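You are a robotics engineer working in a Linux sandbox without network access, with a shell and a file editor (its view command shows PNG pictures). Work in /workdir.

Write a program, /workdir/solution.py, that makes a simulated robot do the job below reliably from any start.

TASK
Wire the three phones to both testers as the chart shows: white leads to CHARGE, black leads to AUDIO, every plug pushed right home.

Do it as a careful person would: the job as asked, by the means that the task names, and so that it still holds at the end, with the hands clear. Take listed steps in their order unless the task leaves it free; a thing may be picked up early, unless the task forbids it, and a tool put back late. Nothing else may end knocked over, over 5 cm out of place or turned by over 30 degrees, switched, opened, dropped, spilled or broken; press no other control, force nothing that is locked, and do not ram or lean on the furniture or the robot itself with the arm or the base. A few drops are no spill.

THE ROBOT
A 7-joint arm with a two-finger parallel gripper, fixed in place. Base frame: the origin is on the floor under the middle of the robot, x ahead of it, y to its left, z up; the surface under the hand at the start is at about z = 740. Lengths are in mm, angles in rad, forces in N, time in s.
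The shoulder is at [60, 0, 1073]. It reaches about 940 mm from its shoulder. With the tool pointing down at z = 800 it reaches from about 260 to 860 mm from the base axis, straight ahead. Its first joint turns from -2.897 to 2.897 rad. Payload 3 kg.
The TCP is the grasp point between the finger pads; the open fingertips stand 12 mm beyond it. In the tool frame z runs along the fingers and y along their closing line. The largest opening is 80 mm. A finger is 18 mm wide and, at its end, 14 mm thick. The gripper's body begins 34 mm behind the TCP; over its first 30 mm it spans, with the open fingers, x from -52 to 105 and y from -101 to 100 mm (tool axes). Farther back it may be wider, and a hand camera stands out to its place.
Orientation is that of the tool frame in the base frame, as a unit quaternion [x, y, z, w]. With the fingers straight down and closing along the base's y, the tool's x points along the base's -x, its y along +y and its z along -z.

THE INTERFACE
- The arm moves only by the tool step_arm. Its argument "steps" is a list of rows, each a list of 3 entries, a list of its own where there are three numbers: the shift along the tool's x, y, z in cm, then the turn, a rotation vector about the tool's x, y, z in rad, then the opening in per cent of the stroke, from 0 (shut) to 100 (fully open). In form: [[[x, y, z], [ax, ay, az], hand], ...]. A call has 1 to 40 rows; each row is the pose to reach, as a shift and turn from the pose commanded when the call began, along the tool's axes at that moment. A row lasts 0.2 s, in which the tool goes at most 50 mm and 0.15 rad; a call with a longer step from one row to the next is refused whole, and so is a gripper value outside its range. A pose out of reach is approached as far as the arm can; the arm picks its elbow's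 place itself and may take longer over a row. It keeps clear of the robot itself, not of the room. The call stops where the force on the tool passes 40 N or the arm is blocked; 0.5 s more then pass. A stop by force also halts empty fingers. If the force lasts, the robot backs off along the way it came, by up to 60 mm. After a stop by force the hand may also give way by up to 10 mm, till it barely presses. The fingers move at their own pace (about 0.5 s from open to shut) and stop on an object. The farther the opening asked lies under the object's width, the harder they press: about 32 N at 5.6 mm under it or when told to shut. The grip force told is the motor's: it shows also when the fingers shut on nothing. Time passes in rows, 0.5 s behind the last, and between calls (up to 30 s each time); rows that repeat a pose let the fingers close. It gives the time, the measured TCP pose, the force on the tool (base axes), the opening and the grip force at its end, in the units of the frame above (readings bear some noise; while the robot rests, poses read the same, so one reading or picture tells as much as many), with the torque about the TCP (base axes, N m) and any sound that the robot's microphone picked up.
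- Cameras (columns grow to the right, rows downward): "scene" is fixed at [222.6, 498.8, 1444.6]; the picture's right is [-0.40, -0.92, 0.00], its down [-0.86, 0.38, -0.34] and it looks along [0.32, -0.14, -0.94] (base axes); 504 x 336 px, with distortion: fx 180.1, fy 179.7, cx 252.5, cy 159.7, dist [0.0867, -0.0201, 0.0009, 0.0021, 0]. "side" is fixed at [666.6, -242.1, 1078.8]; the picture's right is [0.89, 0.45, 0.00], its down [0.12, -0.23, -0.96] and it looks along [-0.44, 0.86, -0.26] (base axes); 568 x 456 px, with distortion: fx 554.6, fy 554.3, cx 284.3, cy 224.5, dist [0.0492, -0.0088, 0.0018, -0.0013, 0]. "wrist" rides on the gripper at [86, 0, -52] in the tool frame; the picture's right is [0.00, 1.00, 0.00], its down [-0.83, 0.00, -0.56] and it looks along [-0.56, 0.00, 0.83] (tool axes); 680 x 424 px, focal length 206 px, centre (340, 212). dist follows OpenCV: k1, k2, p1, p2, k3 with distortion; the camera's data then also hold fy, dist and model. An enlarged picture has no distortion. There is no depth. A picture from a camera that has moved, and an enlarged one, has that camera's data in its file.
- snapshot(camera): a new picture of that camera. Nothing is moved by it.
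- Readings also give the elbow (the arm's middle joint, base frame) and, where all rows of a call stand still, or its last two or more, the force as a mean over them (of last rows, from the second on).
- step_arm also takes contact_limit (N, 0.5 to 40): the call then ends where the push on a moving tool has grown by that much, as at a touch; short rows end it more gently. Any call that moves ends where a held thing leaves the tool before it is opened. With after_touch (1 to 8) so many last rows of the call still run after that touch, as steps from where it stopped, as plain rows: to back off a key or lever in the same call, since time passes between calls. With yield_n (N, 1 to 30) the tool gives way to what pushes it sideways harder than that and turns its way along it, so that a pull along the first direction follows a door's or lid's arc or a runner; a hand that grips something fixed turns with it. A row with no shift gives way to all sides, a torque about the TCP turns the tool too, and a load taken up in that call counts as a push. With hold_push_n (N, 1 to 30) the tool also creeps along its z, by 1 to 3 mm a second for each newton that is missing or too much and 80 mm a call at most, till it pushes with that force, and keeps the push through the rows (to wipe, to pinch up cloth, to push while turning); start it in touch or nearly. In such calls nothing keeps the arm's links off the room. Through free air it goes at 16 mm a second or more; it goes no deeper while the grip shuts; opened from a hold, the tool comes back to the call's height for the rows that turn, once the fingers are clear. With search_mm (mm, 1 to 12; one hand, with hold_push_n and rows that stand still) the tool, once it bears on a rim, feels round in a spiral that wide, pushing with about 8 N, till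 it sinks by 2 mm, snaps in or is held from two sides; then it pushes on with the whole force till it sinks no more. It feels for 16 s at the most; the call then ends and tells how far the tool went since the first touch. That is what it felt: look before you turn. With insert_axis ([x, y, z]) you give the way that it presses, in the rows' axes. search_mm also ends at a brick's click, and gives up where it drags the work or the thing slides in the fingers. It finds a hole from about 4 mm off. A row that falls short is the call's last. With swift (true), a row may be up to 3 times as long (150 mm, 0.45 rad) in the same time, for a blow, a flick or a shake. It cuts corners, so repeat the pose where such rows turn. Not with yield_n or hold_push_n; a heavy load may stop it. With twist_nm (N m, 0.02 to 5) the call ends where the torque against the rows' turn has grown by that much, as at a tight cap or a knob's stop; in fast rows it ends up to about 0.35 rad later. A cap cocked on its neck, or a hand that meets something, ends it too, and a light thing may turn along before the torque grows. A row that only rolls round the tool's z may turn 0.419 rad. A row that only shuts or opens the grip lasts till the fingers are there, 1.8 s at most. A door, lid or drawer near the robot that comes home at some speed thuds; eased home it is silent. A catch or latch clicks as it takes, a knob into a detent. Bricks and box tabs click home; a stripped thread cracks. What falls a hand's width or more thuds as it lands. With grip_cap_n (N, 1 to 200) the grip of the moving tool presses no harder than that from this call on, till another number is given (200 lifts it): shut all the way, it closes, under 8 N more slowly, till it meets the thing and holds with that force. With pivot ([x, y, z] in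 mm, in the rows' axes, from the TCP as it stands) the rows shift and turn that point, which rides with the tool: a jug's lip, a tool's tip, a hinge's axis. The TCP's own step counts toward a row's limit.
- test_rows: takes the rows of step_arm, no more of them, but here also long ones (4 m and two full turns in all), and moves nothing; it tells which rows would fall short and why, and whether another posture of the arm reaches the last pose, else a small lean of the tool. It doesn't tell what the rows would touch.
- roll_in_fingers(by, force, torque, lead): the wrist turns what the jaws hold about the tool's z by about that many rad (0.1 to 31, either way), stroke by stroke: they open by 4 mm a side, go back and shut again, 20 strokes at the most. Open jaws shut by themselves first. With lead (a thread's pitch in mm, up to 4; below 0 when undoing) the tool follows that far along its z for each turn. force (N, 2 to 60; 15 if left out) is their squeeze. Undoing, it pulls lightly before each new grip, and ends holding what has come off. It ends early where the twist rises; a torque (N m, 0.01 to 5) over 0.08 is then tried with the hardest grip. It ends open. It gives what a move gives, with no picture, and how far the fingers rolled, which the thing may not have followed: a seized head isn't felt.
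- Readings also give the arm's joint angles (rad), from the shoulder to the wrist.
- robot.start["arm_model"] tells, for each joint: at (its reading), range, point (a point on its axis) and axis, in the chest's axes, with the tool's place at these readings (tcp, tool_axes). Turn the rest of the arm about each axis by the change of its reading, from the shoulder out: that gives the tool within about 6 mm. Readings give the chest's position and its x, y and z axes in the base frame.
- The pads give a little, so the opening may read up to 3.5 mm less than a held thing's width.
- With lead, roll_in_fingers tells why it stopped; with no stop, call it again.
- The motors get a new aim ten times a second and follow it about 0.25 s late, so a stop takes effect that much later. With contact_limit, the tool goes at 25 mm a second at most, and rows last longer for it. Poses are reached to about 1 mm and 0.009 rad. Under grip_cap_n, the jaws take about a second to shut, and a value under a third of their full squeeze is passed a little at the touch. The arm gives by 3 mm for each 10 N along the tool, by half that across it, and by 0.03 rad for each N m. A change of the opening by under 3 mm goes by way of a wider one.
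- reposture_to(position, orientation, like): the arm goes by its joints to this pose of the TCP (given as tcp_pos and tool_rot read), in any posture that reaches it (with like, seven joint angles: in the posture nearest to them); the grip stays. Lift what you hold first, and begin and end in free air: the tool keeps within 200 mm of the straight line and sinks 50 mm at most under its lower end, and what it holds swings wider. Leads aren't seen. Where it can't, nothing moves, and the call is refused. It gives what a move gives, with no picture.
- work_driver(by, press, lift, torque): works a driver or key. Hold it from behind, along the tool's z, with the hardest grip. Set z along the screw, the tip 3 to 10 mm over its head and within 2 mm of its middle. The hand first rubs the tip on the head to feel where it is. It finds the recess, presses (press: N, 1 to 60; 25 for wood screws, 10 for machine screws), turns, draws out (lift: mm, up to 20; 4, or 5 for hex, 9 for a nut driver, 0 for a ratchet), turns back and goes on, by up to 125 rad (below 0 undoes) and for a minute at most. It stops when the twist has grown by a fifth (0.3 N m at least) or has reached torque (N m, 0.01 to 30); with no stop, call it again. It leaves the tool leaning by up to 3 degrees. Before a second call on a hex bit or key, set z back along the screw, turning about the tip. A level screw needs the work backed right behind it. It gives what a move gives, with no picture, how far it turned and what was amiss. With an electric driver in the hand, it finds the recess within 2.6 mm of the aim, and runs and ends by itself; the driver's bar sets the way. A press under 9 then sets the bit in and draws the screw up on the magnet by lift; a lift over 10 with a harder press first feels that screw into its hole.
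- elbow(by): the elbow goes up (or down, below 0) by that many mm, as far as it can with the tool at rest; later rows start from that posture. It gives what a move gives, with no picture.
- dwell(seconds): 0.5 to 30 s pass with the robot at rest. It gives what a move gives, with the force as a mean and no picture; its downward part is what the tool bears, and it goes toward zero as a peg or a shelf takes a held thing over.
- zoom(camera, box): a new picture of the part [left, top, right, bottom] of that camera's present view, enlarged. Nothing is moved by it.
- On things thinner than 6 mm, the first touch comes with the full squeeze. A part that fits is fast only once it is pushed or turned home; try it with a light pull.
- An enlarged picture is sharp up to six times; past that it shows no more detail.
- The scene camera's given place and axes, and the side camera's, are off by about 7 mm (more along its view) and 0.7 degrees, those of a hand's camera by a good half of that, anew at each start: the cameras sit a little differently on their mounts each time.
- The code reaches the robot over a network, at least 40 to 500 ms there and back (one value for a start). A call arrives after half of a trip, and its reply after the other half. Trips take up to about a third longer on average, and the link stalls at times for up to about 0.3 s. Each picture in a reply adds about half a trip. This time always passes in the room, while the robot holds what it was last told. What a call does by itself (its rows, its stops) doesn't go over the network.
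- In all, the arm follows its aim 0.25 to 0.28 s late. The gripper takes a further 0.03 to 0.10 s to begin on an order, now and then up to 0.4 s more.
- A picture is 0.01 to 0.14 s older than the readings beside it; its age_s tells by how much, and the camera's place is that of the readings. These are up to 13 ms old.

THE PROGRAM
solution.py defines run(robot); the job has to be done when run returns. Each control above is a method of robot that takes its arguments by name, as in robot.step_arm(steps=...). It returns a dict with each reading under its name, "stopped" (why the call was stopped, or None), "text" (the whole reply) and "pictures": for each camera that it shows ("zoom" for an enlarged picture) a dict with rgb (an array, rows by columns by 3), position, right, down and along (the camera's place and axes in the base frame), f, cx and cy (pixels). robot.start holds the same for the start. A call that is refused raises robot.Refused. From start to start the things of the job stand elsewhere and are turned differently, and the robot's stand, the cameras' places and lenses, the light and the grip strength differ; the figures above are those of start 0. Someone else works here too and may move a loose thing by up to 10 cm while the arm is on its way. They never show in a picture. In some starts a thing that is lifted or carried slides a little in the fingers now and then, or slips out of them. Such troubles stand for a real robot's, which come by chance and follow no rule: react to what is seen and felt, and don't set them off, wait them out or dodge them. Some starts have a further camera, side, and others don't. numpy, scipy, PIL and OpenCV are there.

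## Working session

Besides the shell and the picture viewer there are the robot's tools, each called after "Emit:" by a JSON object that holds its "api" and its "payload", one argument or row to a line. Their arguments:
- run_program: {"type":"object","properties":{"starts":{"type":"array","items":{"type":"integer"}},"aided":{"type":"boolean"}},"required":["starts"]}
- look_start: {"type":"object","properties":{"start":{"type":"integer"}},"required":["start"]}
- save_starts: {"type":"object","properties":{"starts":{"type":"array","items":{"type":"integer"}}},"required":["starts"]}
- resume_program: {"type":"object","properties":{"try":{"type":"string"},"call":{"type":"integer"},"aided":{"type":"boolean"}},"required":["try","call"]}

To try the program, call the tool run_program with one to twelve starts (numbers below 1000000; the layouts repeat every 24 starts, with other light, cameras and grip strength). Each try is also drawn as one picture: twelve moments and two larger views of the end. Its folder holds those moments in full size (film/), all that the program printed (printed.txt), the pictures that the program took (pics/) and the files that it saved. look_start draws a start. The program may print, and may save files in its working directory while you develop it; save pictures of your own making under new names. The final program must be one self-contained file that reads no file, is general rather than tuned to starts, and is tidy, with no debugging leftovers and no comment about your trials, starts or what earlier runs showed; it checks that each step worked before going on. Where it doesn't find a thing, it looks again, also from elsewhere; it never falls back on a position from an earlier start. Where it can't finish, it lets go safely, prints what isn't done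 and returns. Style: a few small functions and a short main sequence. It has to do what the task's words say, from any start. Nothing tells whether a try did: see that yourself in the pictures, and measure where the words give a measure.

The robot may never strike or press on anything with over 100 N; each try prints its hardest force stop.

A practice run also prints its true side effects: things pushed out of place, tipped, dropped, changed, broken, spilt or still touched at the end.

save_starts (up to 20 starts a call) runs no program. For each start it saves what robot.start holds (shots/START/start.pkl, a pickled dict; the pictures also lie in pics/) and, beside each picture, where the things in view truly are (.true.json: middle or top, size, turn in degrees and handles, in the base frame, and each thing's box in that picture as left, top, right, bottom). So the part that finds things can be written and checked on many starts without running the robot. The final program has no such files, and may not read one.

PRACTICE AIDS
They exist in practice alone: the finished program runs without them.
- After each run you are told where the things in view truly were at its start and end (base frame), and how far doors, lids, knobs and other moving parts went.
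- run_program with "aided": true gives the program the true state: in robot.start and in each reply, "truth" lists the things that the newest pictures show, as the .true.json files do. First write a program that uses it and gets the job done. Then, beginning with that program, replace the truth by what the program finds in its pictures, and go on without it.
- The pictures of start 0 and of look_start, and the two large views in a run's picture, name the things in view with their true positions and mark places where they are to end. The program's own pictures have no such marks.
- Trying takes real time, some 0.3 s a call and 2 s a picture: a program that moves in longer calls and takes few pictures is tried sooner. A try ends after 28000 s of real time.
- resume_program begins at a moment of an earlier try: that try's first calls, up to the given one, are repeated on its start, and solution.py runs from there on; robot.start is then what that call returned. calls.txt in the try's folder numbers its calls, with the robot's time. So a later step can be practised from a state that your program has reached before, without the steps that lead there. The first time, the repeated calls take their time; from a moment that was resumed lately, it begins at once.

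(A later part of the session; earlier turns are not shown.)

View /tmp/a.png

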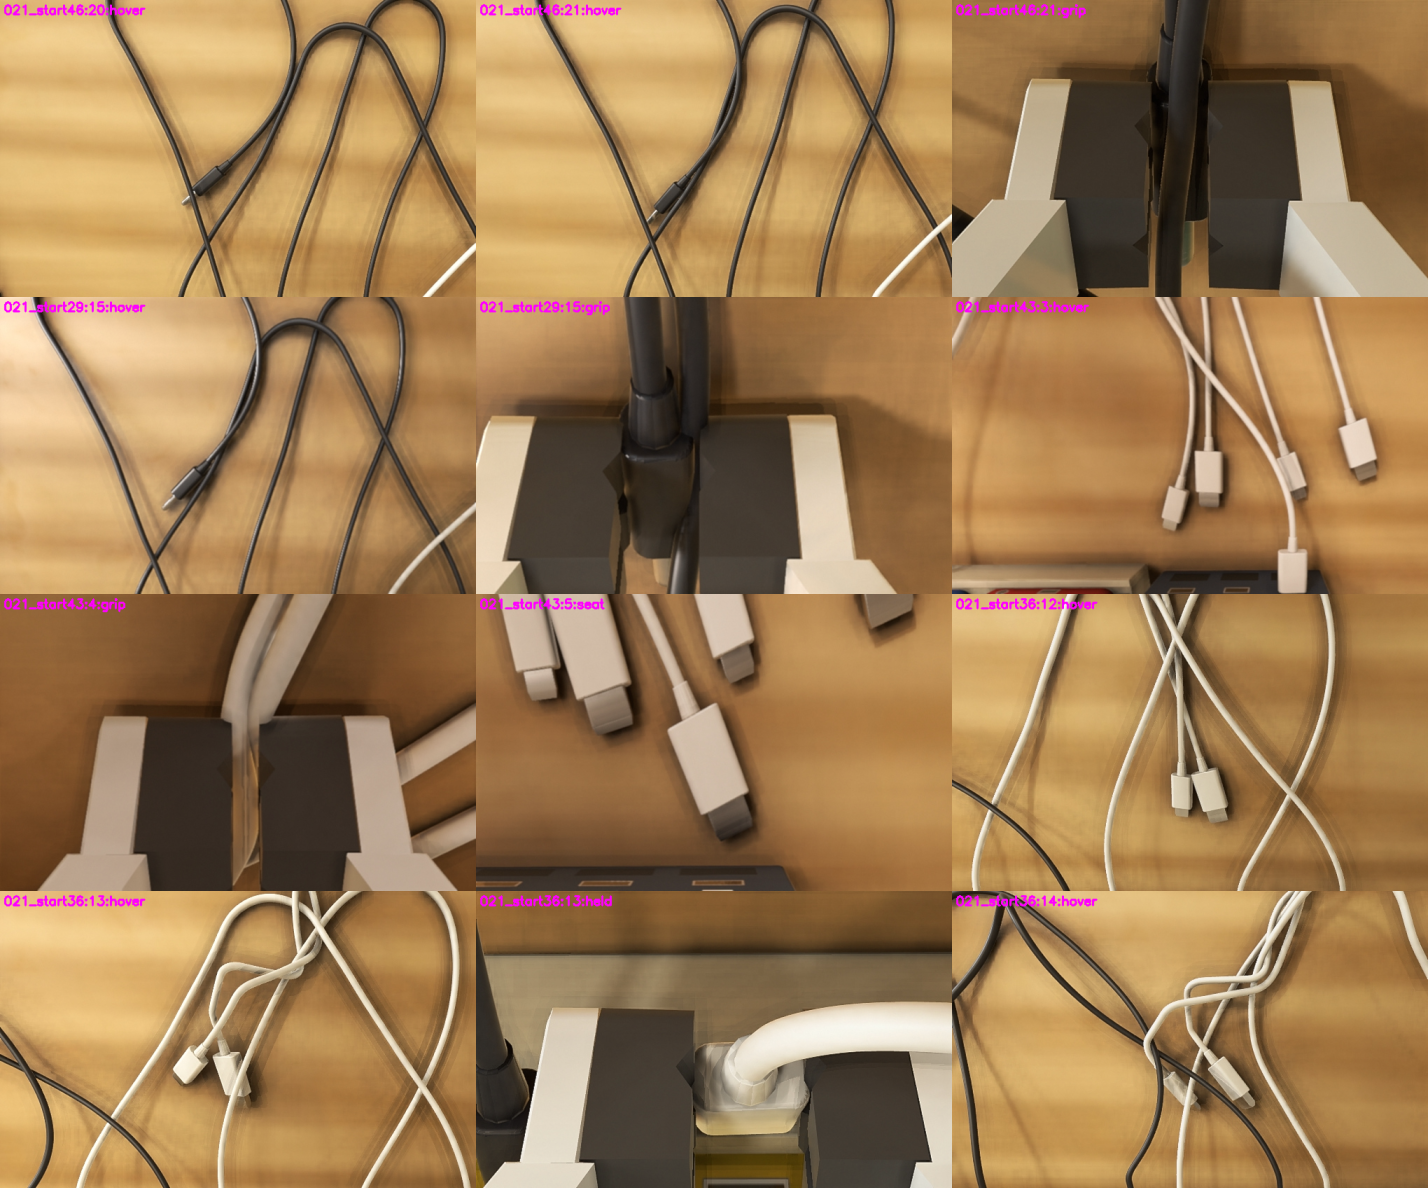

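```bash
cd /workdir && cat build.sh && wc -l src/*.py && cat src/00_head.py src/10_hand.py
```

```text
#!/bin/bash
# usage: build.sh [dev part ...]
cd /workdir
extra=""; for p in "$@"; do extra="$extra src/$p.py"; done
cat src/[0-9]*.py $extra > solution.py && python -c "import solution"
  103 src/00_head.py
  166 src/10_hand.py
  187 src/20_rig.py
  234 src/30_leads.py
  162 src/40_plan.py
  286 src/50_work.py
   93 src/60_main.py
   41 src/dev_common.py
    6 src/dev_force.py
   15 src/dev_gather.py
   58 src/dev_log.py
    9 src/dev_resume.py
 1360 total
"""Wire three phones to the CHARGE and AUDIO testers as the chart shows.

All work is done in the rig's frame: the origin lies on the bench under the middle of the row of
sockets, x runs into the sockets, y to the left and z up. Lengths are in mm, angles in rad.
"""
import functools
import itertools
from collections import namedtuple
from dataclasses import dataclass, replace

import cv2
import numpy as np
from scipy import ndimage
from scipy.optimize import least_squares
from scipy.spatial.transform import Rotation

X, Y, Z = np.eye(3)
BENCH_HEIGHT, BENCH_FRONT = 740.0, -305.0
MAX_STEPS = 80

# The rig's build.
SOCKET_HEIGHT = 35.0
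TESTER_Y, TESTER_PITCH, PHONE_PITCH = 198.0, 32.0, 86.0
CHARGE = [("wide", TESTER_Y + k * TESTER_PITCH) for k in (1, 0, -1)]
AUDIO = [("jack", -TESTER_Y + k * TESTER_PITCH) for k in (1, 0, -1)]
PHONE_USB = [("slim", k * PHONE_PITCH + 3) for k in (1, 0, -1)]
PHONE_JACK = [("jack", k * PHONE_PITCH - 24) for k in (1, 0, -1)]
SOCKETS = CHARGE + PHONE_USB + PHONE_JACK + AUDIO
SOCKET_RIM = {"wide": (15.0, 7.0), "slim": (11.0, 5.0), "jack": (6.0, 6.0)}
CHART_FOOT, CHART_LEAN, CHART_COLUMN = 154.0, 0.38, 130.5
RIG_BOXES = np.array([[(0, 145, 0), (116, 251, 70)], [(0, -251, 0), (116, -145, 70)],
                      [(-4, -145, 0), (160, 145, 30)], [(0, -145, 0), (160, 145, 44)],
                      [(33, -145, 0), (46, 145, 54)], [(150, -185, 0), (260, 185, 270)]], float)

# The leads' build: a plug's body (length, width, height), its metal tip's length and its colour.
Build = namedtuple("Build", "length width height tip colour")
BUILDS = {"wide": Build(24, 16, 8, 9, "white"), "slim": Build(21, 12, 6, 7, "white"),
          "jack": Build(22, 8, 8, 14, "black")}
BOOT, CABLE_LENGTH, CABLE_WIDTH, TRACE_STEP = 8.0, 430.0, 3.3, 5.0

# The hand's outline in the tool frame, and the room it keeps out of besides the rig.
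HAND_BOXES = [((-22, -102, -64), (22, 102, -34)), ((-53, -17, -70), (-20, 17, -38)),
              ((66, -18, -70), (106, 18, -32)), ((-9, -30, -34), (9, 30, 12))]
OFF_LIMITS = np.array([[(50, 430, 0), (400, 900, 400)], [(50, -900, 0), (400, -430, 400)]], float)
FINGERTIP, FINGER_THICKNESS = 12.5, 14.0
GRIP_BACK, GRIP_PLAY, HOVER, CARRY_HEIGHT, DRAW_HEIGHT = 14.0, 3.5, 10.0, 72.0, 390.0

# The hand camera in the tool frame, near enough to aim a zoom.
CAMERA_PLACE = np.array([86.0, 0, -52])
CAMERA_AXES = np.array([[0, 1, 0], [-0.827, 0, -0.563], [-0.563, 0, 0.827]]).T
PICTURE, FOCAL = np.array([680, 424]), 206.0


class Trouble(Exception):
    """A step did not work."""


def unit(v):
    return v / max(np.linalg.norm(v), 1e-9)


def ramp(v, low, high):
    return np.clip((v - low) / (high - low), 0, 1)


def wrap(angle):
    return (angle + np.pi) % (2 * np.pi) - np.pi


def turn(axis, angle):
    return Rotation.from_rotvec(np.multiply(axis, angle)).as_matrix()


def tool_axes(heading=0.0, lean=0.0):
    """Fingers down, the camera behind them facing `heading`; `lean` tips the fingers forward."""
    return turn(Z, heading) @ turn(Y, np.pi - lean)


def span(half, step):
    """Even steps from about -half through 0 to half."""
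    return step * np.arange(-round(half / step), round(half / step) + 1)


def grid(xs, ys, zs):
    return np.stack(np.meshgrid(xs, ys, zs), -1).reshape(-1, 3).astype(float)


def towards(heading):
    return np.stack([np.cos(heading), np.sin(heading)], -1)


def lifted(point, z):
    return np.array([point[0], point[1], z], float)


def bearing_of(v):
    return np.arctan2(v[1], v[0])


def mouth(socket):
    return np.array([0, socket[1], SOCKET_HEIGHT])


# ---------------------------------------------------------------- arm and camera

class View:
    """A picture of the hand camera, placed in the hand's working frame."""

    def __init__(self, picture, hand):
        self.picture, self.rgb = picture, picture["rgb"]
        self.f, self.centre = picture["f"], np.array([picture["cx"], picture["cy"]])
        self.place(hand.mount, hand.origin, hand.axes)

    def place(self, mount, origin, axes):
        told = np.array([self.picture[k] for k in ("right", "down", "along")]).T
        self.eye = (self.picture["position"] + told @ mount[:3] - origin) @ axes
        self.axes = axes.T @ told @ Rotation.from_rotvec(mount[3:]).as_matrix()
        return self

    def project(self, points):
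        seen = (np.asarray(points) - self.eye) @ self.axes
        return self.centre + self.f * seen[..., :2] / np.maximum(seen[..., 2:], 1e-3)

    def shows(self, points, margin=0):
        pixels = self.project(points)
        return ((pixels >= margin) & (pixels <= PICTURE - 1 - margin)).all(-1)

    def sample(self, points, image=None, border=cv2.BORDER_REPLICATE):
        """The picture's (or image's) values at a 2-D array of points."""
        pixels = np.clip(self.project(points), -9, 9999).astype(np.float32)
        image = self.rgb if image is None else image
        return cv2.remap(image, pixels, None, cv2.INTER_LINEAR, borderMode=border)


def sheet(origin, across, down, us, vs):
    """Points on a plane, as rows by columns by 3."""
    return origin + np.asarray(us)[None, :, None] * across + np.asarray(vs)[:, None, None] * down


class Hand:
    """Moves the tool to poses in a working frame and takes pictures there."""

    def __init__(self, robot):
        self.robot, self.reading = robot, robot.start
        self.origin, self.axes, self.mount = np.zeros(3), np.eye(3), np.zeros(6)
        self.shoulder = np.add(robot.start["chest position"], robot.start["arm_model"]["point"][0])
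        self.opening, self.heard = self.gap, set()
        self.aim = self.pos, self.rot
        self.outline = np.vstack([grid(*(np.linspace(a, b, 2 + int((b - a) / 20)) for a, b in zip(*box)))
                                  for box in HAND_BOXES])

    def set_frame(self, origin, yaw):
        pos, rot = self.origin + self.axes @ self.aim[0], self.axes @ self.aim[1]
        shoulder = self.origin + self.axes @ self.shoulder
        self.origin, self.axes = np.array(origin, float), turn(Z, yaw)
        self.aim = (pos - self.origin) @ self.axes, self.axes.T @ rot
        self.shoulder = (shoulder - self.origin) @ self.axes

    @property
    def pos(self):
        return (self.reading["tcp_pos"] - self.origin) @ self.axes

    @property
    def rot(self):
        return self.axes.T @ Rotation.from_quat(self.reading["tool_rot"]).as_matrix()

    @property
    def force(self):
        return np.array(self.reading.get("mean force", self.reading["force"])) @ self.axes

    @property
    def gap(self):
        return self.reading["finger_gap"]

    def reaches(self, pos, rot):
        """Whether the pose leaves the elbow a useful bend."""
        to_wrist = pos - 207 * rot[:, 2] - self.shoulder
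        along = to_wrist @ rot[:, 2]
        return np.hypot(np.linalg.norm(to_wrist - along * rot[:, 2]) - 88, along) < 692

    def can(self, pos, rot, seated=()):
        """Whether the pose is in reach, and clear of the rig and of the plugs in the seated sockets."""
        plugs = [[(-30, y - 6, 0), (0, y + 6, SOCKET_HEIGHT + 5)] for _, y in seated]
        points, boxes = (pos + self.outline @ rot.T)[:, None], np.array([*RIG_BOXES, *OFF_LIMITS, *plugs])
        wrist_turn = bearing_of(-rot[:, 0]) - bearing_of(pos - self.shoulder)
        return (self.reaches(pos, rot) and abs(wrist_turn) < 2.65
                and not ((points > boxes[:, 0] - 5) & (points < boxes[:, 1] + [5, 5, 2])).all(-1).any())

    def go(self, *poses, opening=None, step=40.0, rest=0, **options):
        """Go through poses (a position, or a position and axes). False if the arm was stopped."""
        self.opening = self.opening if opening is None else opening
        path = [self.aim]
        for pose in poses or [self.aim]:
            pos, rot = pose if isinstance(pose, tuple) else (pose, path[-1][1])
            start, start_rot = path[-1]
            shift, spin = pos - start, Rotation.from_matrix(start_rot.T @ rot).as_rotvec()
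            n = int(np.ceil(max(np.linalg.norm(shift) / step, np.linalg.norm(spin) / 0.13, 1)))
            path += [(start + shift * k / n, start_rot @ turn(spin, k / n)) for k in range(1, n + 1)]
        path = path[1:] + path[-1:] * rest
        return all(self.run_rows(path[i:i + 20], options) for i in range(0, len(path), 20))

    def run_rows(self, path, options):
        start, start_rot = self.aim
        rows = [[((pos - start) @ start_rot / 10).tolist(),
                 Rotation.from_matrix(start_rot.T @ rot).as_rotvec().tolist(),
                 float(np.clip(self.opening / 0.8, 0, 100))] for pos, rot in path]
        self.reading = self.robot.step_arm(steps=rows, **options)
        self.heard.update(sound for sound in ("snap", "pop") if sound in self.reading["text"])
        self.aim = path[-1]
        if self.reading["stopped"] or np.linalg.norm(self.aim[0] - self.pos) > 10:
            way = unit(path[-1][0] - start)
            on_line = start + way * ((self.pos - start) @ way)
            straight = np.linalg.norm(on_line - self.pos) < 3 and np.allclose(start_rot, path[-1][1], atol=0.01)
            self.aim = (on_line, start_rot) if straight else (self.pos, self.rot)
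            return False
        return True

    def move(self, *poses, **options):
        """Like go, through free air, where a stop is a fault."""
        if not self.go(*poses, **options):
            raise Trouble(f"the arm fell short ({self.reading['stopped']})")

    def settle(self, within=0.7):
        """Take out most of what is left of the arm's error."""
        pos, rot = self.aim
        for share in (0.85, 0.6, 0.5):
            if np.linalg.norm(pos - self.pos) < within and np.allclose(rot, self.rot, atol=0.012):
                break
            self.aim = pos + share * (self.pos - pos), self.rot
            self.move((pos, rot), rest=2)

    def rise(self, height):
        if self.aim[0][2] < height:
            self.go(lifted(self.aim[0], height))

    def travel(self, pos, rot, opening):
        """Go to a pose high in the air, by the joints if the straight way fails or twists the arm."""
        self.rise(100)
        arrived = self.go((pos, rot), opening=opening, rest=2)
        if opening == 0 and self.gap > 1.2:
            self.go(opening=60, rest=5)
        joints = self.reading["joint angles"]
        if arrived and max(abs(joints[2]), abs(joints[4])) < 1.3:
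            return
        self.rise(200)
        place, axes = self.origin + self.axes @ pos, self.axes @ rot
        bearing = bearing_of(place)
        like = [bearing, 0.2, 0, 2.2, 0, 0.8, wrap(bearing - np.arctan2(-axes[0, 1], axes[1, 1]))]
        try:
            self.reading = self.robot.reposture_to(position=place.tolist(), like=[float(a) for a in like],
                                                   orientation=Rotation.from_matrix(axes).as_quat().tolist())
        except self.robot.Refused:
            pass
        self.aim = self.pos, self.rot
        self.move((pos, rot), rest=2)

    def look(self, target=None, zoom=1.0, box=None):
        """A picture, enlarged round a point or to a box."""
        if target is not None:
            seen = ((target - self.pos) @ self.rot - CAMERA_PLACE) @ CAMERA_AXES
            half = PICTURE / 2 / zoom
            middle = np.clip(PICTURE / 2 + FOCAL * seen[:2] / seen[2], half, PICTURE - half)
            box = [*(middle - half), *(middle + half)]
        if box is None:
            return View(self.robot.snapshot(camera="wrist")["pictures"]["wrist"], self)
        reply = self.robot.zoom(camera="wrist", box=[int(round(v)) for v in box])
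        return View(reply["pictures"]["zoom"], self)
```

```bash
cd /workdir && cat src/20_rig.py
```

```text
# ---------------------------------------------------------------- the rig and its chart

def colours(rgb):
    r, g, b = cv2.split(cv2.GaussianBlur(rgb, (0, 0), 0.8).astype(np.float32) + 6)
    return {"green": ramp(g / np.maximum(r, b), 1.05, 1.25),
            "navy": ramp(b / r, 0.7, 0.85) * ramp(g / b, 1.25, 1.1) * ramp(g, 140, 100),
            "phone": ramp(r / g, 2.0, 2.6) * ramp(b / g, 0.6, 0.8) + ramp(b / r, 1.3, 1.7)
                     + ramp(g / b, 2.4, 3.2) * ramp(g / r, 0.68, 0.76),
            "wood": ramp(r / b, 1.5, 1.9) * ramp(r / g, 2.0, 1.8) * ramp(r / g, 1.1, 1.2)}


def match_rig(view, xs, ys, yaws, z):
    """(score, origin, yaw) of the rig's pose whose coloured parts fit the view best."""
    maps = colours(view.rgb)
    tester = np.vstack([grid([4, 33, 70, 112], [-48, 48], [70]), grid([75, 112], [0], [70]),
                        grid([0], [-48, 48], [6, 45]), grid([0], [0], [26])])
    phone = np.vstack([grid([0], [-25, -12, 14], [38]), grid([86, 104], [-18, 18], [43])])
    marks = [("green", tester - TESTER_Y * Y, 0.35), ("navy", tester + TESTER_Y * Y, 0.2),
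             ("phone", np.vstack([phone + k * PHONE_PITCH * Y for k in (-1, 0, 1)]), 0.35),
             ("wood", grid([-15], np.arange(-240, 241, 60), [0]), 0.1)]
    origins, found = grid(xs, ys, [z]), []
    for yaw in yaws:
        score = np.prod([(0.02 + view.sample(origins[:, None] + points @ turn(Z, yaw).T, maps[name],
                                             cv2.BORDER_CONSTANT).mean(1)) ** weight
                         for name, points, weight in marks], axis=0)
        found.append((score.max(), origins[score.argmax()], yaw))
    return max(found, key=lambda f: f[0])


def locate_rig(view, z):
    wide = np.arange(-480, 481, 12)
    facing = bearing_of(view.axes[:, 2])
    x, y, _ = view.eye + turn(Z, facing) @ (330 * X)
    _, (x, y, _), yaw = match_rig(view, x + wide, y + wide, facing + np.radians(np.arange(-70, 71, 5)), z)
    near = np.arange(-21, 22, 3)
    return match_rig(view, x + near, y + near, yaw + np.radians(np.arange(-5, 5.1, 0.5)), z)


def swing_to(hand, bearing, radius, height):
    """Go on an arc round the robot, facing outward."""
    now = bearing_of(hand.pos - hand.shoulder)
    arc = [np.array([hand.shoulder[0] + radius * np.cos(a), hand.shoulder[1] + radius * np.sin(a), height])
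           for a in np.linspace(now, bearing, 2 + int(abs(bearing - now) / 0.3))]
    hand.go(*arc[:-1], (arc[-1], tool_axes(bearing)), opening=80, rest=2)


def find_rig(hand):
    """Set the hand's frame on the rig, roughly: look from before it until the estimate settles."""
    first = bearing_of(hand.pos - hand.shoulder)
    for bearing in (0.6 * first, 0.0, 0.8, -0.8, 1.5, -1.5):
        swing_to(hand, bearing, 420, BENCH_HEIGHT + 320)
        score, origin, yaw = locate_rig(hand.look(), BENCH_HEIGHT)
        for _ in range(4):
            if score < 0.25:
                break
            hand.set_frame(origin, yaw)
            hand.go((np.array([-130.0, 0, 260]), tool_axes(0, 0.15)), rest=2)
            score, shift, more = locate_rig(hand.look(), 0)
            origin, yaw = hand.origin + hand.axes @ shift, yaw + more
            if score > 0.5 and np.linalg.norm(shift) < 25 and abs(more) < 0.08:
                hand.set_frame(origin, yaw)
                return
        hand.set_frame(np.zeros(3), 0)
    raise Trouble("the rig was not found")


def peak(scores, row, col):
    """The place of a maximum, to a fraction of a cell."""
    def offset(a, b, c):
        return 0.5 * (a - c) / min(a - 2 * b + c, -1e-9)
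    if not (0 < row < scores.shape[0] - 1 and 0 < col < scores.shape[1] - 1):
        return np.array([row, col], float)
    return np.array([row + offset(*scores[row - 1:row + 2, col]), col + offset(*scores[row, col - 1:col + 2])])


def spot_sockets(view, reach, cell=0.2):
    """[(socket, pixel)] of the pale socket rims, sought up to `reach` from where they should be."""
    pale, scores = view.rgb.min(2).astype(np.float32), {}
    for socket in SOCKETS:
        if view.shows(mouth(socket), 25):
            w, h = np.divide(SOCKET_RIM[socket[0]], 2)
            u, v = np.meshgrid(span(w + 1.2, cell), span(h + 1.2, cell))
            out = np.hypot(u, v) - w if socket[0] == "jack" else np.maximum(abs(u) - w, abs(v) - h)
            rim = np.exp(-((out + 0.3) / 0.45) ** 2).astype(np.float32)
            face = view.sample(sheet(mouth(socket), Y, Z, span(u.max() + reach, cell), span(v.max() + reach, cell)), pale)
            scores[socket] = cv2.matchTemplate(face, rim, cv2.TM_CCOEFF_NORMED)
    if not scores:
        return []
    together = sum(ndimage.maximum_filter(s, 7).clip(0) ** 2 for s in scores.values())
    row, col = np.unravel_index(ndimage.gaussian_filter(together, 2).argmax(), together.shape)
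    rows, cols = np.indices(together.shape)
    found = []
    for socket, score in scores.items():
        best = np.unravel_index(np.where(np.hypot(rows - row, cols - col) < 9, score, -1).argmax(), score.shape)
        if score[best] > 0.55:
            dz, dy = (peak(score, *best) - score.shape[0] // 2) * cell
            found.append((socket, view.project(mouth(socket) + dy * Y + dz * Z)))
    return found


def fit_rig(hand, views, reach):
    """Fit the rig's pose and the camera's mount to the sockets in the views; the errors in mm."""
    spots = [spot_sockets(view, reach) for view in views]
    origin, yaw = hand.origin, bearing_of(hand.axes[:, 0])

    def errors(p):
        out = []
        for view, found in zip(views, spots):
            view.place(p[3:], origin + lifted(p, 0), turn(Z, yaw + p[2]))
            out += [(view.project(mouth(s)) - pixel) * np.linalg.norm(mouth(s) - view.eye) / view.f
                    for s, pixel in found]
        return np.concatenate(out + [p[3:6] * 0.01, p[6:] * 8])

    fit = least_squares(errors, np.r_[np.zeros(3), hand.mount], loss="cauchy", f_scale=reach / 10,
                        x_scale=[1, 1, 0.005, 1, 1, 1, 0.005, 0.005, 0.005])
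    hand.mount = fit.x[3:]
    hand.set_frame(origin + lifted(fit.x, 0), yaw + fit.x[2])
    return np.linalg.norm(errors(fit.x)[:-6].reshape(-1, 2), axis=1)


def calibrate(hand):
    """Find the rig exactly, and the camera's true mount with it; gives the views taken."""
    views = []
    for extra in (0, 15, 30):
        for y, heading, lean, back, up in ((198, 0, 0.3, 70, 50), (190, 0.6, 0.1, 75, 55), (50, -0.5, -0.1, 65, 70),
                                           (-50, 0.55, -0.15, 65, 70), (-190, -0.55, 0, 75, 55), (-198, 0, 0.25, 70, 50)):
            target = np.array([0, y, SOCKET_HEIGHT])
            pos = target + turn(Z, heading) @ [-back - extra, 0, up + extra]
            hand.go((pos, tool_axes(heading, lean)), opening=80, rest=3)
            views.append(hand.look(target, 3))
        for reach in (14, 7, 4, 2):
            errors = fit_rig(hand, views, reach)
        if (errors < 0.4).sum() >= max(15, 0.75 * len(errors)):
            return views
    raise Trouble("the sockets could not be measured")


def glyph(view, points):
    """The pale character in the middle of a patch, cut out and brought to one size."""
    patch = view.sample(points, view.rgb.min(2))
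    _, ink = cv2.threshold(patch, 0, 1, cv2.THRESH_BINARY | cv2.THRESH_OTSU)
    count, labels, stats, middles = cv2.connectedComponentsWithStats(ink)
    off_middle = np.linalg.norm(middles - np.divide(ink.shape[::-1], 2), axis=1) / ink.shape[0]
    k = max(range(1, count), key=lambda i: stats[i, 4] * (off_middle[i] < 0.25), default=0)
    left, top, w, h, _ = stats[k]
    cut = cv2.resize((labels == k)[top:top + h, left:left + w].astype(np.float32), (24, 32))
    cut = cv2.GaussianBlur(cut, (0, 0), 1.2).ravel()
    return unit(cut - cut.mean())


def best_order(scores):
    """For each row of a square table its column, and how clearly that beats the next best order."""
    ranked = sorted((sum(scores[i][j] for i, j in enumerate(order)), order)
                    for order in itertools.permutations(range(len(scores))))
    return ranked[-1][1], ranked[-1][0] - ranked[-2][0]


def read_chart(hand, views):
    """The six links, each a pair (tester socket, phone socket)."""
    def label(socket):
        at = mouth(socket) + 14.5 * Z
        view = max((v for v in views if v.shows(at, 45)), key=lambda v: unit(at - v.eye)[0])
        return glyph(view, sheet(at, -Y, -Z, np.arange(-10, 10, 0.2), np.arange(-8, 8, 0.2)))

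    up = turn(Y, CHART_LEAN) @ Z
    board = sheet(CHART_FOOT * X, -Y, up, np.arange(-70, 71), np.arange(260, 50, -1))
    for back, height in ((160, 230), (190, 210), (130, 260)):
        hand.travel(np.array([-back, 0.0, height]), tool_axes(0, 0.25), 80)
        view = hand.look(np.array([130, 0, 95]), 2.4)
        r, g, b = cv2.split(view.rgb.astype(np.float32))
        tints = [(r - g).clip(0), (b - r).clip(0), (g - b).clip(0)]
        cells = [cv2.blur(view.sample(board, tint), (96, 36)) for tint in tints]
        rows = [board[np.unravel_index(cell.argmax(), cell.shape)] for cell in cells]
        phones, sure = best_order([[view.sample(sheet([0, y, 38], Y, Z, [-32, -18, -12, 12, 22], [-2, 0, 2]), tint).mean() / 50
                                    for _, y in PHONE_USB] for tint in tints])
        links = []
        for side, tester, phone in ((1, CHARGE, PHONE_USB), (-1, AUDIO, PHONE_JACK)):
            printed = [glyph(view, sheet(row + side * CHART_COLUMN * Y, -Y, -up, np.arange(-20, 20, 0.4),
                                         np.arange(-17, 17, 0.4))) for row in rows]
            order, margin = best_order(np.array(printed) @ np.array([label(s) for s in tester]).T)
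            links += [(tester[i], phone[j]) for i, j in zip(order, phones)]
            sure = min(sure, margin)
        if sure > 0.2 and np.diff(sorted(row[2] for row in rows)).min() > 25:
            return links
    raise Trouble("the chart could not be read")
```

```bash
cd /workdir && cat src/30_leads.py
```

```text
# ---------------------------------------------------------------- plugs and cables

@dataclass(eq=False)
class Plug:
    """A loose plug: its body's front, where it points, its middle's height, and how well it was seen."""
    kind: str
    front: np.ndarray
    heading: float
    z: float = 3.5
    score: float = 0.0

    def behind(self, distance):
        return self.front - distance * towards(self.heading)

    @property
    def grip(self):
        return self.behind(GRIP_BACK)

    @property
    def root(self):
        return self.behind(BUILDS[self.kind].length + BOOT)

    def overlaps(self, other):
        along, across = turn(Z, -self.heading)[:2, :2] @ (other.behind(11) - self.behind(11))
        return abs(along) < 18 and abs(across) < 0.8 * BUILDS[self.kind].width

    def moved(self, other):
        """How far this pose is from another's, in mm."""
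        return np.linalg.norm(self.front - other.front) + 30 * abs(wrap(self.heading - other.heading))


class TopView:
    """Maps of how white and how black things stand out from the bench, on a level plane."""

    def __init__(self, low, high, cell, z=3.5):
        self.low, self.cell, self.z = np.array(low, float), cell, z
        self.size = tuple(int(n) for n in (high - self.low) / cell)
        self.maps = {name: np.zeros(self.size[::-1], np.float32) for name in ("white", "black", "seen")}
        self.maps["eye"] = np.zeros((*self.size[::-1], 3), np.float32)

    def flatten(self, view):
        """The view laid on the plane, and where that shows the bench rather than the rig."""
        corners = np.float32([(0, 0), (1, 0), (1, 1), (0, 1)]) * 50
        seen = np.float32([*view.eye[:2] + 100 * view.axes[:2, 2] - self.low]) / self.cell + corners
        pixels = view.project(np.c_[self.low + seen * self.cell, [self.z] * 4])
        warp = cv2.getPerspectiveTransform(np.float32(pixels), np.float32(seen))
        shown = cv2.warpPerspective(np.ones(view.rgb.shape[:2], np.uint8), warp, self.size, flags=cv2.INTER_NEAREST)
        for low, high in RIG_BOXES + [[-1.5], [1.5]]:
            box = grid(*zip(low, high))
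            box[:, 2] = box[:, 2].clip(0, view.eye[2] - 30)
            hidden = view.eye + (box - view.eye) * (view.eye[2] - self.z) / (view.eye[2] - box[:, 2:])
            cv2.fillConvexPoly(shown, cv2.convexHull(np.int32((hidden[:, :2] - self.low) / self.cell)), 0)
        return cv2.warpPerspective(view.rgb, warp, self.size, borderMode=cv2.BORDER_REPLICATE), shown > 0

    def add(self, view, afresh=False):
        """Fill in what this view shows; what earlier ones showed stays, unless it is to be drawn afresh."""
        rgb, shown = self.flatten(view)
        skip = round(3 / self.cell)
        nearest = ndimage.distance_transform_edt(~shown[::skip, ::skip], return_distances=False, return_indices=True)
        mirrored = [np.clip(2 * n - i, 0, len(i.swapaxes(0, k)) - 1) for k, (n, i) in enumerate(zip(nearest, np.indices(nearest.shape[1:])))]
        ground = cv2.resize(cv2.medianBlur(rgb[::skip, ::skip][tuple(mirrored)], 21), self.size)
        new = shown & (afresh | (self.maps["seen"] == 0))
        r, _, b = ((rgb[new] + 4.0) / (ground[new] + 4.0)).T
        self.maps["white"][new] = ramp(b, 1.1, 1.6) * ramp(b / r, 1.1, 1.35)
        self.maps["black"][new] = ramp(r / np.sqrt(b / r), 0.6, 0.36) * ramp(b / r, 0.98, 1.2)
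        self.maps["eye"][new | (self.maps["seen"] == 0)] = view.eye
        self.maps["seen"][new] = 1
        return self.derive()

    def derive(self):
        """From the colour maps: where the bench is taken, and where a cable of each colour may run."""
        self.maps["taken"] = np.float32(np.maximum(self.maps["white"], self.maps["black"]) > 0.6)
        for colour, other, full in (("white", "black", 0.65), ("black", "white", 0.55)):
            cable = ramp(cv2.GaussianBlur(self.maps[colour], (0, 0), 1.3 / self.cell), 0, full)
            unknown = np.maximum(1 - self.maps["seen"], cv2.dilate(self.maps[other], None))
            self.maps[colour + " way"] = np.maximum(3 * cable, 2.3 * unknown)
        return self

    def at(self, name, points):
        """The values of a map at an array of points."""
        cells = ((points - self.low) / self.cell).astype(np.float32)
        rows = np.resize(cells, (cells.size // 2000 + 1, 1000, 2))
        return cv2.remap(self.maps[name], rows, None, cv2.INTER_LINEAR).ravel()[:cells.size // 2].reshape(cells.shape[:-1])

    def eye(self, point):
        """From where the map was seen at a point."""
        column, row = np.clip((point - self.low) / self.cell, 0, np.subtract(self.size, 1)).astype(int)
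        return self.maps["eye"][row, column]

    def flat(self, points, eye):
        """Where points in space show on the map."""
        rays = points - eye
        return eye[:2] + rays[..., :2] * (self.z - eye[2]) / rays[..., 2:]

    def draw(self, name, points, width, value):
        cells = np.int32((np.asarray(points) - self.low) / self.cell)
        cv2.polylines(self.maps[name], [cells], False, value, int(width / self.cell))


def stereo(views, middle, z):
    """From two views side by side: a map of what lies at height z, and of what hangs in the "air" over it."""
    tops = [TopView(middle - 120, middle + 120, 0.5, z).add(view) for view in views]
    left, right = (top.maps for top in tops)
    disc = cv2.getStructuringElement(cv2.MORPH_ELLIPSE, (5, 5))
    filled = [np.max([m["white"], m["black"], 1 - m["seen"]], axis=0) for m in (left, right)]
    lying = np.minimum(*(cv2.dilate(f, disc) for f in filled))
    hanging = [m["taken"] * (cv2.dilate(lying * m["seen"], disc) < 0.5) for m in (left, right)]
    near = tops[0]

    def layer(view, image, height):
        scale = (view.eye[2] - z) / (view.eye[2] - height)
        warp = np.c_[scale * np.eye(2), (1 - scale) * (view.eye[:2] - near.low) / near.cell]
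        return cv2.warpAffine(image, warp, near.size, flags=cv2.WARP_INVERSE_MAP)

    near.maps = {name: np.minimum(np.minimum(*filled), np.maximum(left[name], right[name])) for name in ("white", "black")}
    near.maps["seen"] = np.maximum(left["seen"], right["seen"])
    near.maps["air"] = np.max([np.minimum(*map(layer, views, images, [height] * 2))
                               for images in ((hanging[0], right["taken"]), (left["taken"], hanging[1]))
                               for height in np.arange(z + 8, max(z + 20, 44), 2)], axis=0)
    near.derive().maps["taken"] = np.float32(lying * np.maximum(left["taken"], right["taken"]) > 0.6)
    return near


def plug_scores(top, kind, middles, headings, margin):
    """How well a plug's upper face fits at each pose: filled `margin` inside it, empty that far outside."""
    build, eye = BUILDS[kind], top.eye(middles[0, :2])
    ahead, left = (np.c_[towards(headings + angle), 0 * headings] for angle in (0, np.pi / 2))
    face = 0 if kind == "jack" else 0.4 * build.height

    def mean(us, vs, up=face):
        u, v = (a.reshape(-1, 1, 1) for a in np.meshgrid(us, vs))
        return top.at(build.colour, top.flat(middles + up * Z + u * ahead + v * left, eye)).mean(0)

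    def outside(us, vs):
        return np.minimum(mean(us, vs), mean(us, vs, face - 0.7 * build.height))

    end, half, both = build.length / 2, build.width / 2, np.array([-1, 1])
    along, across = np.linspace(3 - end, end - 3, 6), (half - 1.5) * both
    body = mean(along, [margin - half, 0, half - margin])
    sides = (outside(along, [-half - margin]) + outside(along, [half + margin])) / 2
    nose = mean([end - margin], [*across, 0]) - outside([end + margin, end + 3.5], (half - 0.5) * both)
    tail = mean([margin - end], across) - outside([-end - margin, -end - 5], max(half - 1.5, 4.2) * both)
    stub = mean(-end - np.array([2, 6, 10, 14, 18]), [0], 0)
    beyond = mean(end + build.tip + np.array([2, 5, 8]), 1.5 * both)
    return np.sqrt(stub) * body * (0.45 * (body - sides) + 0.3 * nose + 0.25 * tail - 0.2 * beyond).clip(0)


def fit_plug(tops, plug, margin, shifts, turns, rises=(0,), eye=None):
    """The best pose on a grid of changes; rises go along the line of sight from `eye`."""
    half, middle = BUILDS[plug.kind].length / 2, lifted(plug.behind(BUILDS[plug.kind].length / 2), plug.z)
    sight = Z if eye is None else (eye - middle) / (eye[2] - plug.z)
    dx, dy, dh, dz = (a.ravel() for a in np.meshgrid(shifts, shifts, turns, rises))
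    middles, headings = middle + np.c_[dx, dy, 0 * dz] + dz[:, None] * sight, plug.heading + dh
    scores = np.mean([plug_scores(top, plug.kind, middles, headings, margin) for top in tops], axis=0)
    k = scores.argmax()
    front = middles[k, :2] + half * towards(headings[k])
    return Plug(plug.kind, front, wrap(headings[k]), middles[k, 2], scores[k])


def trace(top, colour, start, heading, length, beam=600):
    """Smooth ways along a cable: for each step their (points, headings, costs, parents)."""
    changes = np.array([0, 0.012, -0.012, 0.035, -0.035, 0.08, -0.08, 0.2, -0.2])
    offsets = grid([-1.5, 0, 1.5], [0], [-0.12, -0.06, 0, 0.06, 0.12])
    points = start + offsets[:, :1] * towards(heading + np.pi / 2)
    headings, costs, bends = heading + offsets[:, 2], np.zeros(15), np.zeros(15)
    steps = [(points, headings, costs, np.zeros(15, int))]
    for _ in range(int(length / TRACE_STEP)):
        parent, change = (a.ravel() for a in np.meshgrid(np.arange(len(points)), changes))
        jolt = change / (0.012 + 0.25 * abs(bends[parent]))
        bends = (bends[parent] + change).clip(-0.6, 0.6)
        points = points[parent] + TRACE_STEP * towards(headings[parent] + bends / 2)
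        headings = headings[parent] + bends
        costs = costs[parent] + 3 - top.at(colour + " way", points) + np.log1p(jolt ** 2 / 4) + 2 * bends ** 2
        keep = costs.argsort()
        keep = keep[costs[keep] < costs[keep[0]] + 45]
        cells = np.round(np.c_[points, headings / 0.04, bends / 0.04][keep]) @ [1e9, 1e6, 1e3, 1]
        keep = keep[np.sort(np.unique(cells, return_index=True)[1])]
        areas = np.round(np.c_[points / 6, headings / 0.4][keep]) @ [1e6, 1e3, 1]
        by_area = np.argsort(areas, kind="stable")
        rank = np.arange(len(keep)) - np.searchsorted(areas[by_area], areas[by_area])
        keep = keep[np.sort(by_area[rank < 20])[:beam]]
        points, headings, costs, bends = points[keep], headings[keep], costs[keep], bends[keep]
        steps.append((points, headings, costs, parent[keep]))
    return steps


def cable_of(top, plug, length):
    """Points along the first stretch of a plug's cable, and its headings there toward the plug."""
    way, index = [], 0
    for points, _, _, parents in trace(top, BUILDS[plug.kind].colour, plug.root, plug.heading + np.pi, length, 100)[::-1]:
        way.insert(0, points[index])
        index = parents[index]
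    return np.array(way), bearing_of(-np.gradient(way, axis=0).T)


def find_plugs(top, colour):
    """The plugs of a colour on the bench. Where a cable seems to run on from its nose, a plug is less likely."""
    mass = cv2.GaussianBlur(top.maps[colour], (0, 0), 3.5 / top.cell)
    lumps = top.low + np.argwhere((mass == ndimage.maximum_filter(mass, 7)) & (mass > 0.5))[:, ::-1] * top.cell
    found = []
    for lump, (kind, build) in itertools.product(lumps[lumps[:, 0] > BENCH_FRONT - 15], BUILDS.items()):
        if build.colour == colour:
            plug = fit_plug([top], Plug(kind, lump + [build.length / 2, 0], 0.0), 1.8, span(6, 2), span(np.pi, 0.15))
            found.append(fit_plug([top], plug, 1.4, span(3, 0.75), span(0.12, 0.04)))
    plugs = []
    for plug in sorted(found, key=lambda p: -p.score):
        if plug.score > 0.33 and not any(p.overlaps(plug) for p in plugs):
            ring = plug.front + np.array([5, 7, 9, 11])[:, None, None] * towards(plug.heading + span(1.4, 0.1))
            runs_on = np.maximum(top.at(colour, ring), 1 - top.at("seen", ring)).max(1).min()
            plugs.append(replace(plug, score=plug.score * (1 - runs_on / 4)))
    return plugs


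def join_costs(top, plug, ends):
    """For each end (its root and heading on the map), how poorly a cable leads there from the plug."""
    steps = trace(top, BUILDS[plug.kind].colour, plug.root, plug.heading + np.pi, CABLE_LENGTH + 70)
    return [min((costs + (np.linalg.norm(points - root, axis=1) - 3).clip(0) / 2 + 5 * abs(wrap(headings - heading))).min()
                + ((n * TRACE_STEP - CABLE_LENGTH) / 25) ** 2
                for n, (points, headings, costs, _) in enumerate(steps) if n * TRACE_STEP > CABLE_LENGTH - 90)
            for root, heading in ends]


def patch(points, heading, us, vs):
    """For each point a grid round it, `us` along the heading and `vs` across."""
    u, v = (a.reshape(-1, 1) for a in np.meshgrid(us, vs))
    return np.asarray(points)[..., None, :] + u * towards(heading) + v * towards(heading + np.pi / 2)


def clutter(top, point, heading, width, name="taken"):
    """The area of things (mm²) where the fingers come down beside something that wide."""
    across = width / 2 + np.arange(2.5, GRIP_PLAY + FINGER_THICKNESS + 1)
    return top.at(name, patch(point, heading, span(10, 1), np.r_[across, -across])).sum()
```

```bash
cd /workdir && cat src/40_plan.py
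```

```text
# ---------------------------------------------------------------- which plug goes where

def camera_pose(eye, lean):
    rot = tool_axes(0, lean)
    return np.array(eye, float) - rot @ CAMERA_PLACE, rot


def look_down(hand, point, height, zoom, sides=(0,), upright=0.0):
    """Pictures of a point from as nearly above it as the arm can get, `sides` to its left."""
    for slope in (0, 0.15, 0.3, 0.45, 0.7, 1.1):
        lean = min(np.arctan(slope) - upright, 0.3)
        poses = [camera_pose(point + [-slope * height, side, height], lean) for side in sides]
        if all(hand.can(*pose) for pose in poses):
            break
    views = []
    for pose in poses:
        hand.travel(*pose, opening=0)
        views.append(hand.look(point, zoom))
    return views


def loose_plugs(top, seated, doubts):
    """The likeliest plugs for the empty sockets, the colours that fall short, and whether there are more."""
    found = [next((checked for seen, checked in doubts if seen.kind == plug.kind and seen.moved(plug) < 8), plug)
             for colour in ("white", "black") for plug in find_plugs(top, colour)]
    plugs, short, more = [], set(), False
    for kind, build in BUILDS.items():
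        due = sum(s[0] == kind and s not in seated for s in SOCKETS)
        likely = sorted((p for p in found if p.kind == kind and p.score > 0.27), key=lambda p: -p.score)
        plugs += likely[:due + min(due, 2)]
        short |= {build.colour} if sum(p.score > 0.58 for p in likely) < due else set()
        more |= any(p.score > 0.7 for p in likely[due:])
    return plugs, short, more


def survey(hand, seated, doubts, y):
    """A map of the bench seen from above `y`, and beside the testers too if plugs are missing."""
    top = TopView((-400, -372), (150, 430), 1.0)
    hand.travel(*camera_pose((-200, y, 305), -0.27), opening=0)
    for box in ((60, 140, 350, 321), (330, 140, 620, 321), (215, 0, 465, 156), (0, 0, 250, 156), (430, 0, 680, 156)):
        top.add(hand.look(box=box))
    plugs, short, more = loose_plugs(top, seated, doubts)
    for side in (1, -1) if "white" in short else (-1, 1):
        if short:
            hand.travel(*camera_pose((-200, side * 270, 280), 0.2), opening=0)
            top.add(hand.look(np.array([30, side * 340, 0]), 5), afresh=True)
            plugs, short, more = loose_plugs(top, seated, doubts)
    return top, plugs, more


def pairings(ends, most):
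    """All ways to make up to so many pairs of the ends."""
    if len(ends) < 2 or most == 0:
        yield []
        return
    yield from pairings(ends[1:], most)
    for k in range(1, len(ends)):
        yield from ([(ends[0], ends[k])] + rest for rest in pairings(ends[1:k] + ends[k + 1:], most - 1))


def kind_of(end):
    return end.kind if isinstance(end, Plug) else end[0]


def memory_cost(pair, known):
    """How far the two ends are from having been one lead at the last look."""
    def change(now, before):
        if isinstance(now, Plug) and isinstance(before, Plug) and now.kind == before.kind:
            return min(now.moved(before) / 4, 16)
        return 0 if now == before else 20
    return min((change(pair[0], a) + change(pair[1], b) for lead in known for a, b in (lead, lead[::-1])), default=20)


def fold_cost(a, b):
    """How unlike two plugs lie to those of a folded lead: side by side, the same way round."""
    if not isinstance(b, Plug):
        return 10
    apart, ahead = b.front - a.front, unit(towards(a.heading) + towards(b.heading))
    return min((abs(np.linalg.norm(apart) - 42) + abs(apart @ ahead)) / 5 + 10 * abs(wrap(a.heading - b.heading)), 16)


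def pair_up(top, plugs, links, seated, known):
    """The leads, each a loose plug and its other end: a loose plug, or the socket that it is in."""
    def on_map(end):
        if isinstance(end, Plug):
            return end.root, end.heading
        root = mouth(end) - (BUILDS[end[0]].length + BOOT) * X
        return top.flat(root, top.eye(root[:2])), 0.0

    leads = []
    for kinds in ({"wide", "slim"}, {"jack"}):
        due = [link for link in links if kind_of(link[0]) in kinds and not seated.issuperset(link)]
        ends = [plug for plug in plugs if plug.kind in kinds] + [s for link in due for s in link if s in seated]
        costs = {}
        for k, a in enumerate(ends):
            mates = [b for b in ends[k + 1:] if {kind_of(a), kind_of(b)} == kinds]
            if mates and isinstance(a, Plug):
                for b, cost in zip(mates, join_costs(top, a, [on_map(b) for b in mates])):
                    doubt = sum(25 * max(0.75 - end.score, 0) for end in (a, b) if isinstance(end, Plug))
                    costs[a, b] = min(0.6 * cost, 22) + min(memory_cost((a, b), known), 20) + fold_cost(a, b) + doubt - 52
        leads += min(pairings(ends, len(due)), key=lambda pairs: sum(costs.get(pair, np.inf) for pair in pairs))
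    return leads


def covers(way, plug, clear=40):
    """How much a cable along these points would hinder a grip on the plug."""
    return ramp(np.linalg.norm(way - plug.grip, axis=1).min(), clear, 0.45 * clear)


def plugged_way(first, second):
    """Roughly where a lead will lie between two sockets."""
    t = np.linspace(0, 1, 50)[:, None]
    depth = 4 / 3 * np.sqrt(max(CABLE_LENGTH ** 2 - 1.3 * (first[1] - second[1]) ** 2, 0)) / 2
    loop = np.c_[-32 - 3 * depth * t * (1 - t), first[1] + (second[1] - first[1]) * t * t * (3 - 2 * t)]
    return np.r_[[(-12, first[1])], loop, [(-12, second[1])]]


def first_move(top, lead, link, misses):
    """(cost, plug, socket): the better way to begin a link with a lead that lies loose."""
    moves = []
    for (a, b), (first, second) in itertools.product((lead, lead[::-1]), (link, link[::-1])):
        if a.kind == first[0]:
            sweep = np.linspace((-70, first[1]), (a.behind(230) + b.behind(230)) / 2, 30)
            cost = (covers(sweep, b) + (abs(a.front[1] - first[1]) + abs(b.front[1] - second[1])) / 400
                    + 0.5 * ramp(clutter(top, a.grip, a.heading, BUILDS[a.kind].width + 4), 10, 40)
                    + sum(0.3 for miss in misses if np.linalg.norm(miss.pos[:2] - a.grip) < 20))
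            moves.append((cost, a, first))
    return min(moves, key=lambda move: move[0], default=(np.inf, None, None))


def odd_move(plugs, links, seated):
    """For want of a whole lead: the likeliest plug and a socket of its kind, of a begun link if there is one."""
    sockets = [s for link in sorted(links, key=seated.isdisjoint) for s in link if s not in seated]
    for plug, socket in itertools.product(sorted(plugs, key=lambda p: -p.score), sockets):
        if plug.kind == socket[0]:
            return plug, socket
    raise Trouble("no plug was found for the empty sockets")


def next_move(top, leads, links, seated, misses):
    """The plug to take next and its socket: a begun link first, else so that cables cover few loose plugs."""
    for plug, end in leads:
        if not isinstance(end, Plug):
            return plug, next(s for link in links if end in link for s in link if s != end)
    links = [link for link in links if not seated.intersection(link)]
    moves = {(lead, link): first_move(top, lead, link, misses) for lead in leads for link in links}
    moves = {key: move for key, move in moves.items() if move[1]}
    hinder = {(link, lead): sum(covers(plugged_way(*link), plug) for plug in lead) for lead in leads for link in links}
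    lying = {lead: np.vstack([np.r_[np.linspace(p.behind(-12), p.root, 9), cable_of(top, p, 150)[0]] for p in lead])
             for lead in leads}
    beside = {(other, lead): sum(covers(lying[other], plug, 26) for plug in lead) for lead in leads for other in leads}

    @functools.cache
    def best(leads, links):
        options = [(move[0] + sum(hinder[link, other] + beside[other, lead] for other in leads - {lead})
                    + best(leads - {lead}, links - {link})[0], move[1:])
                   for (lead, link), move in moves.items() if lead in leads and link in links]
        return min(options, key=lambda option: option[0], default=(0, None))

    return best(frozenset(leads), frozenset(links))[1]
```

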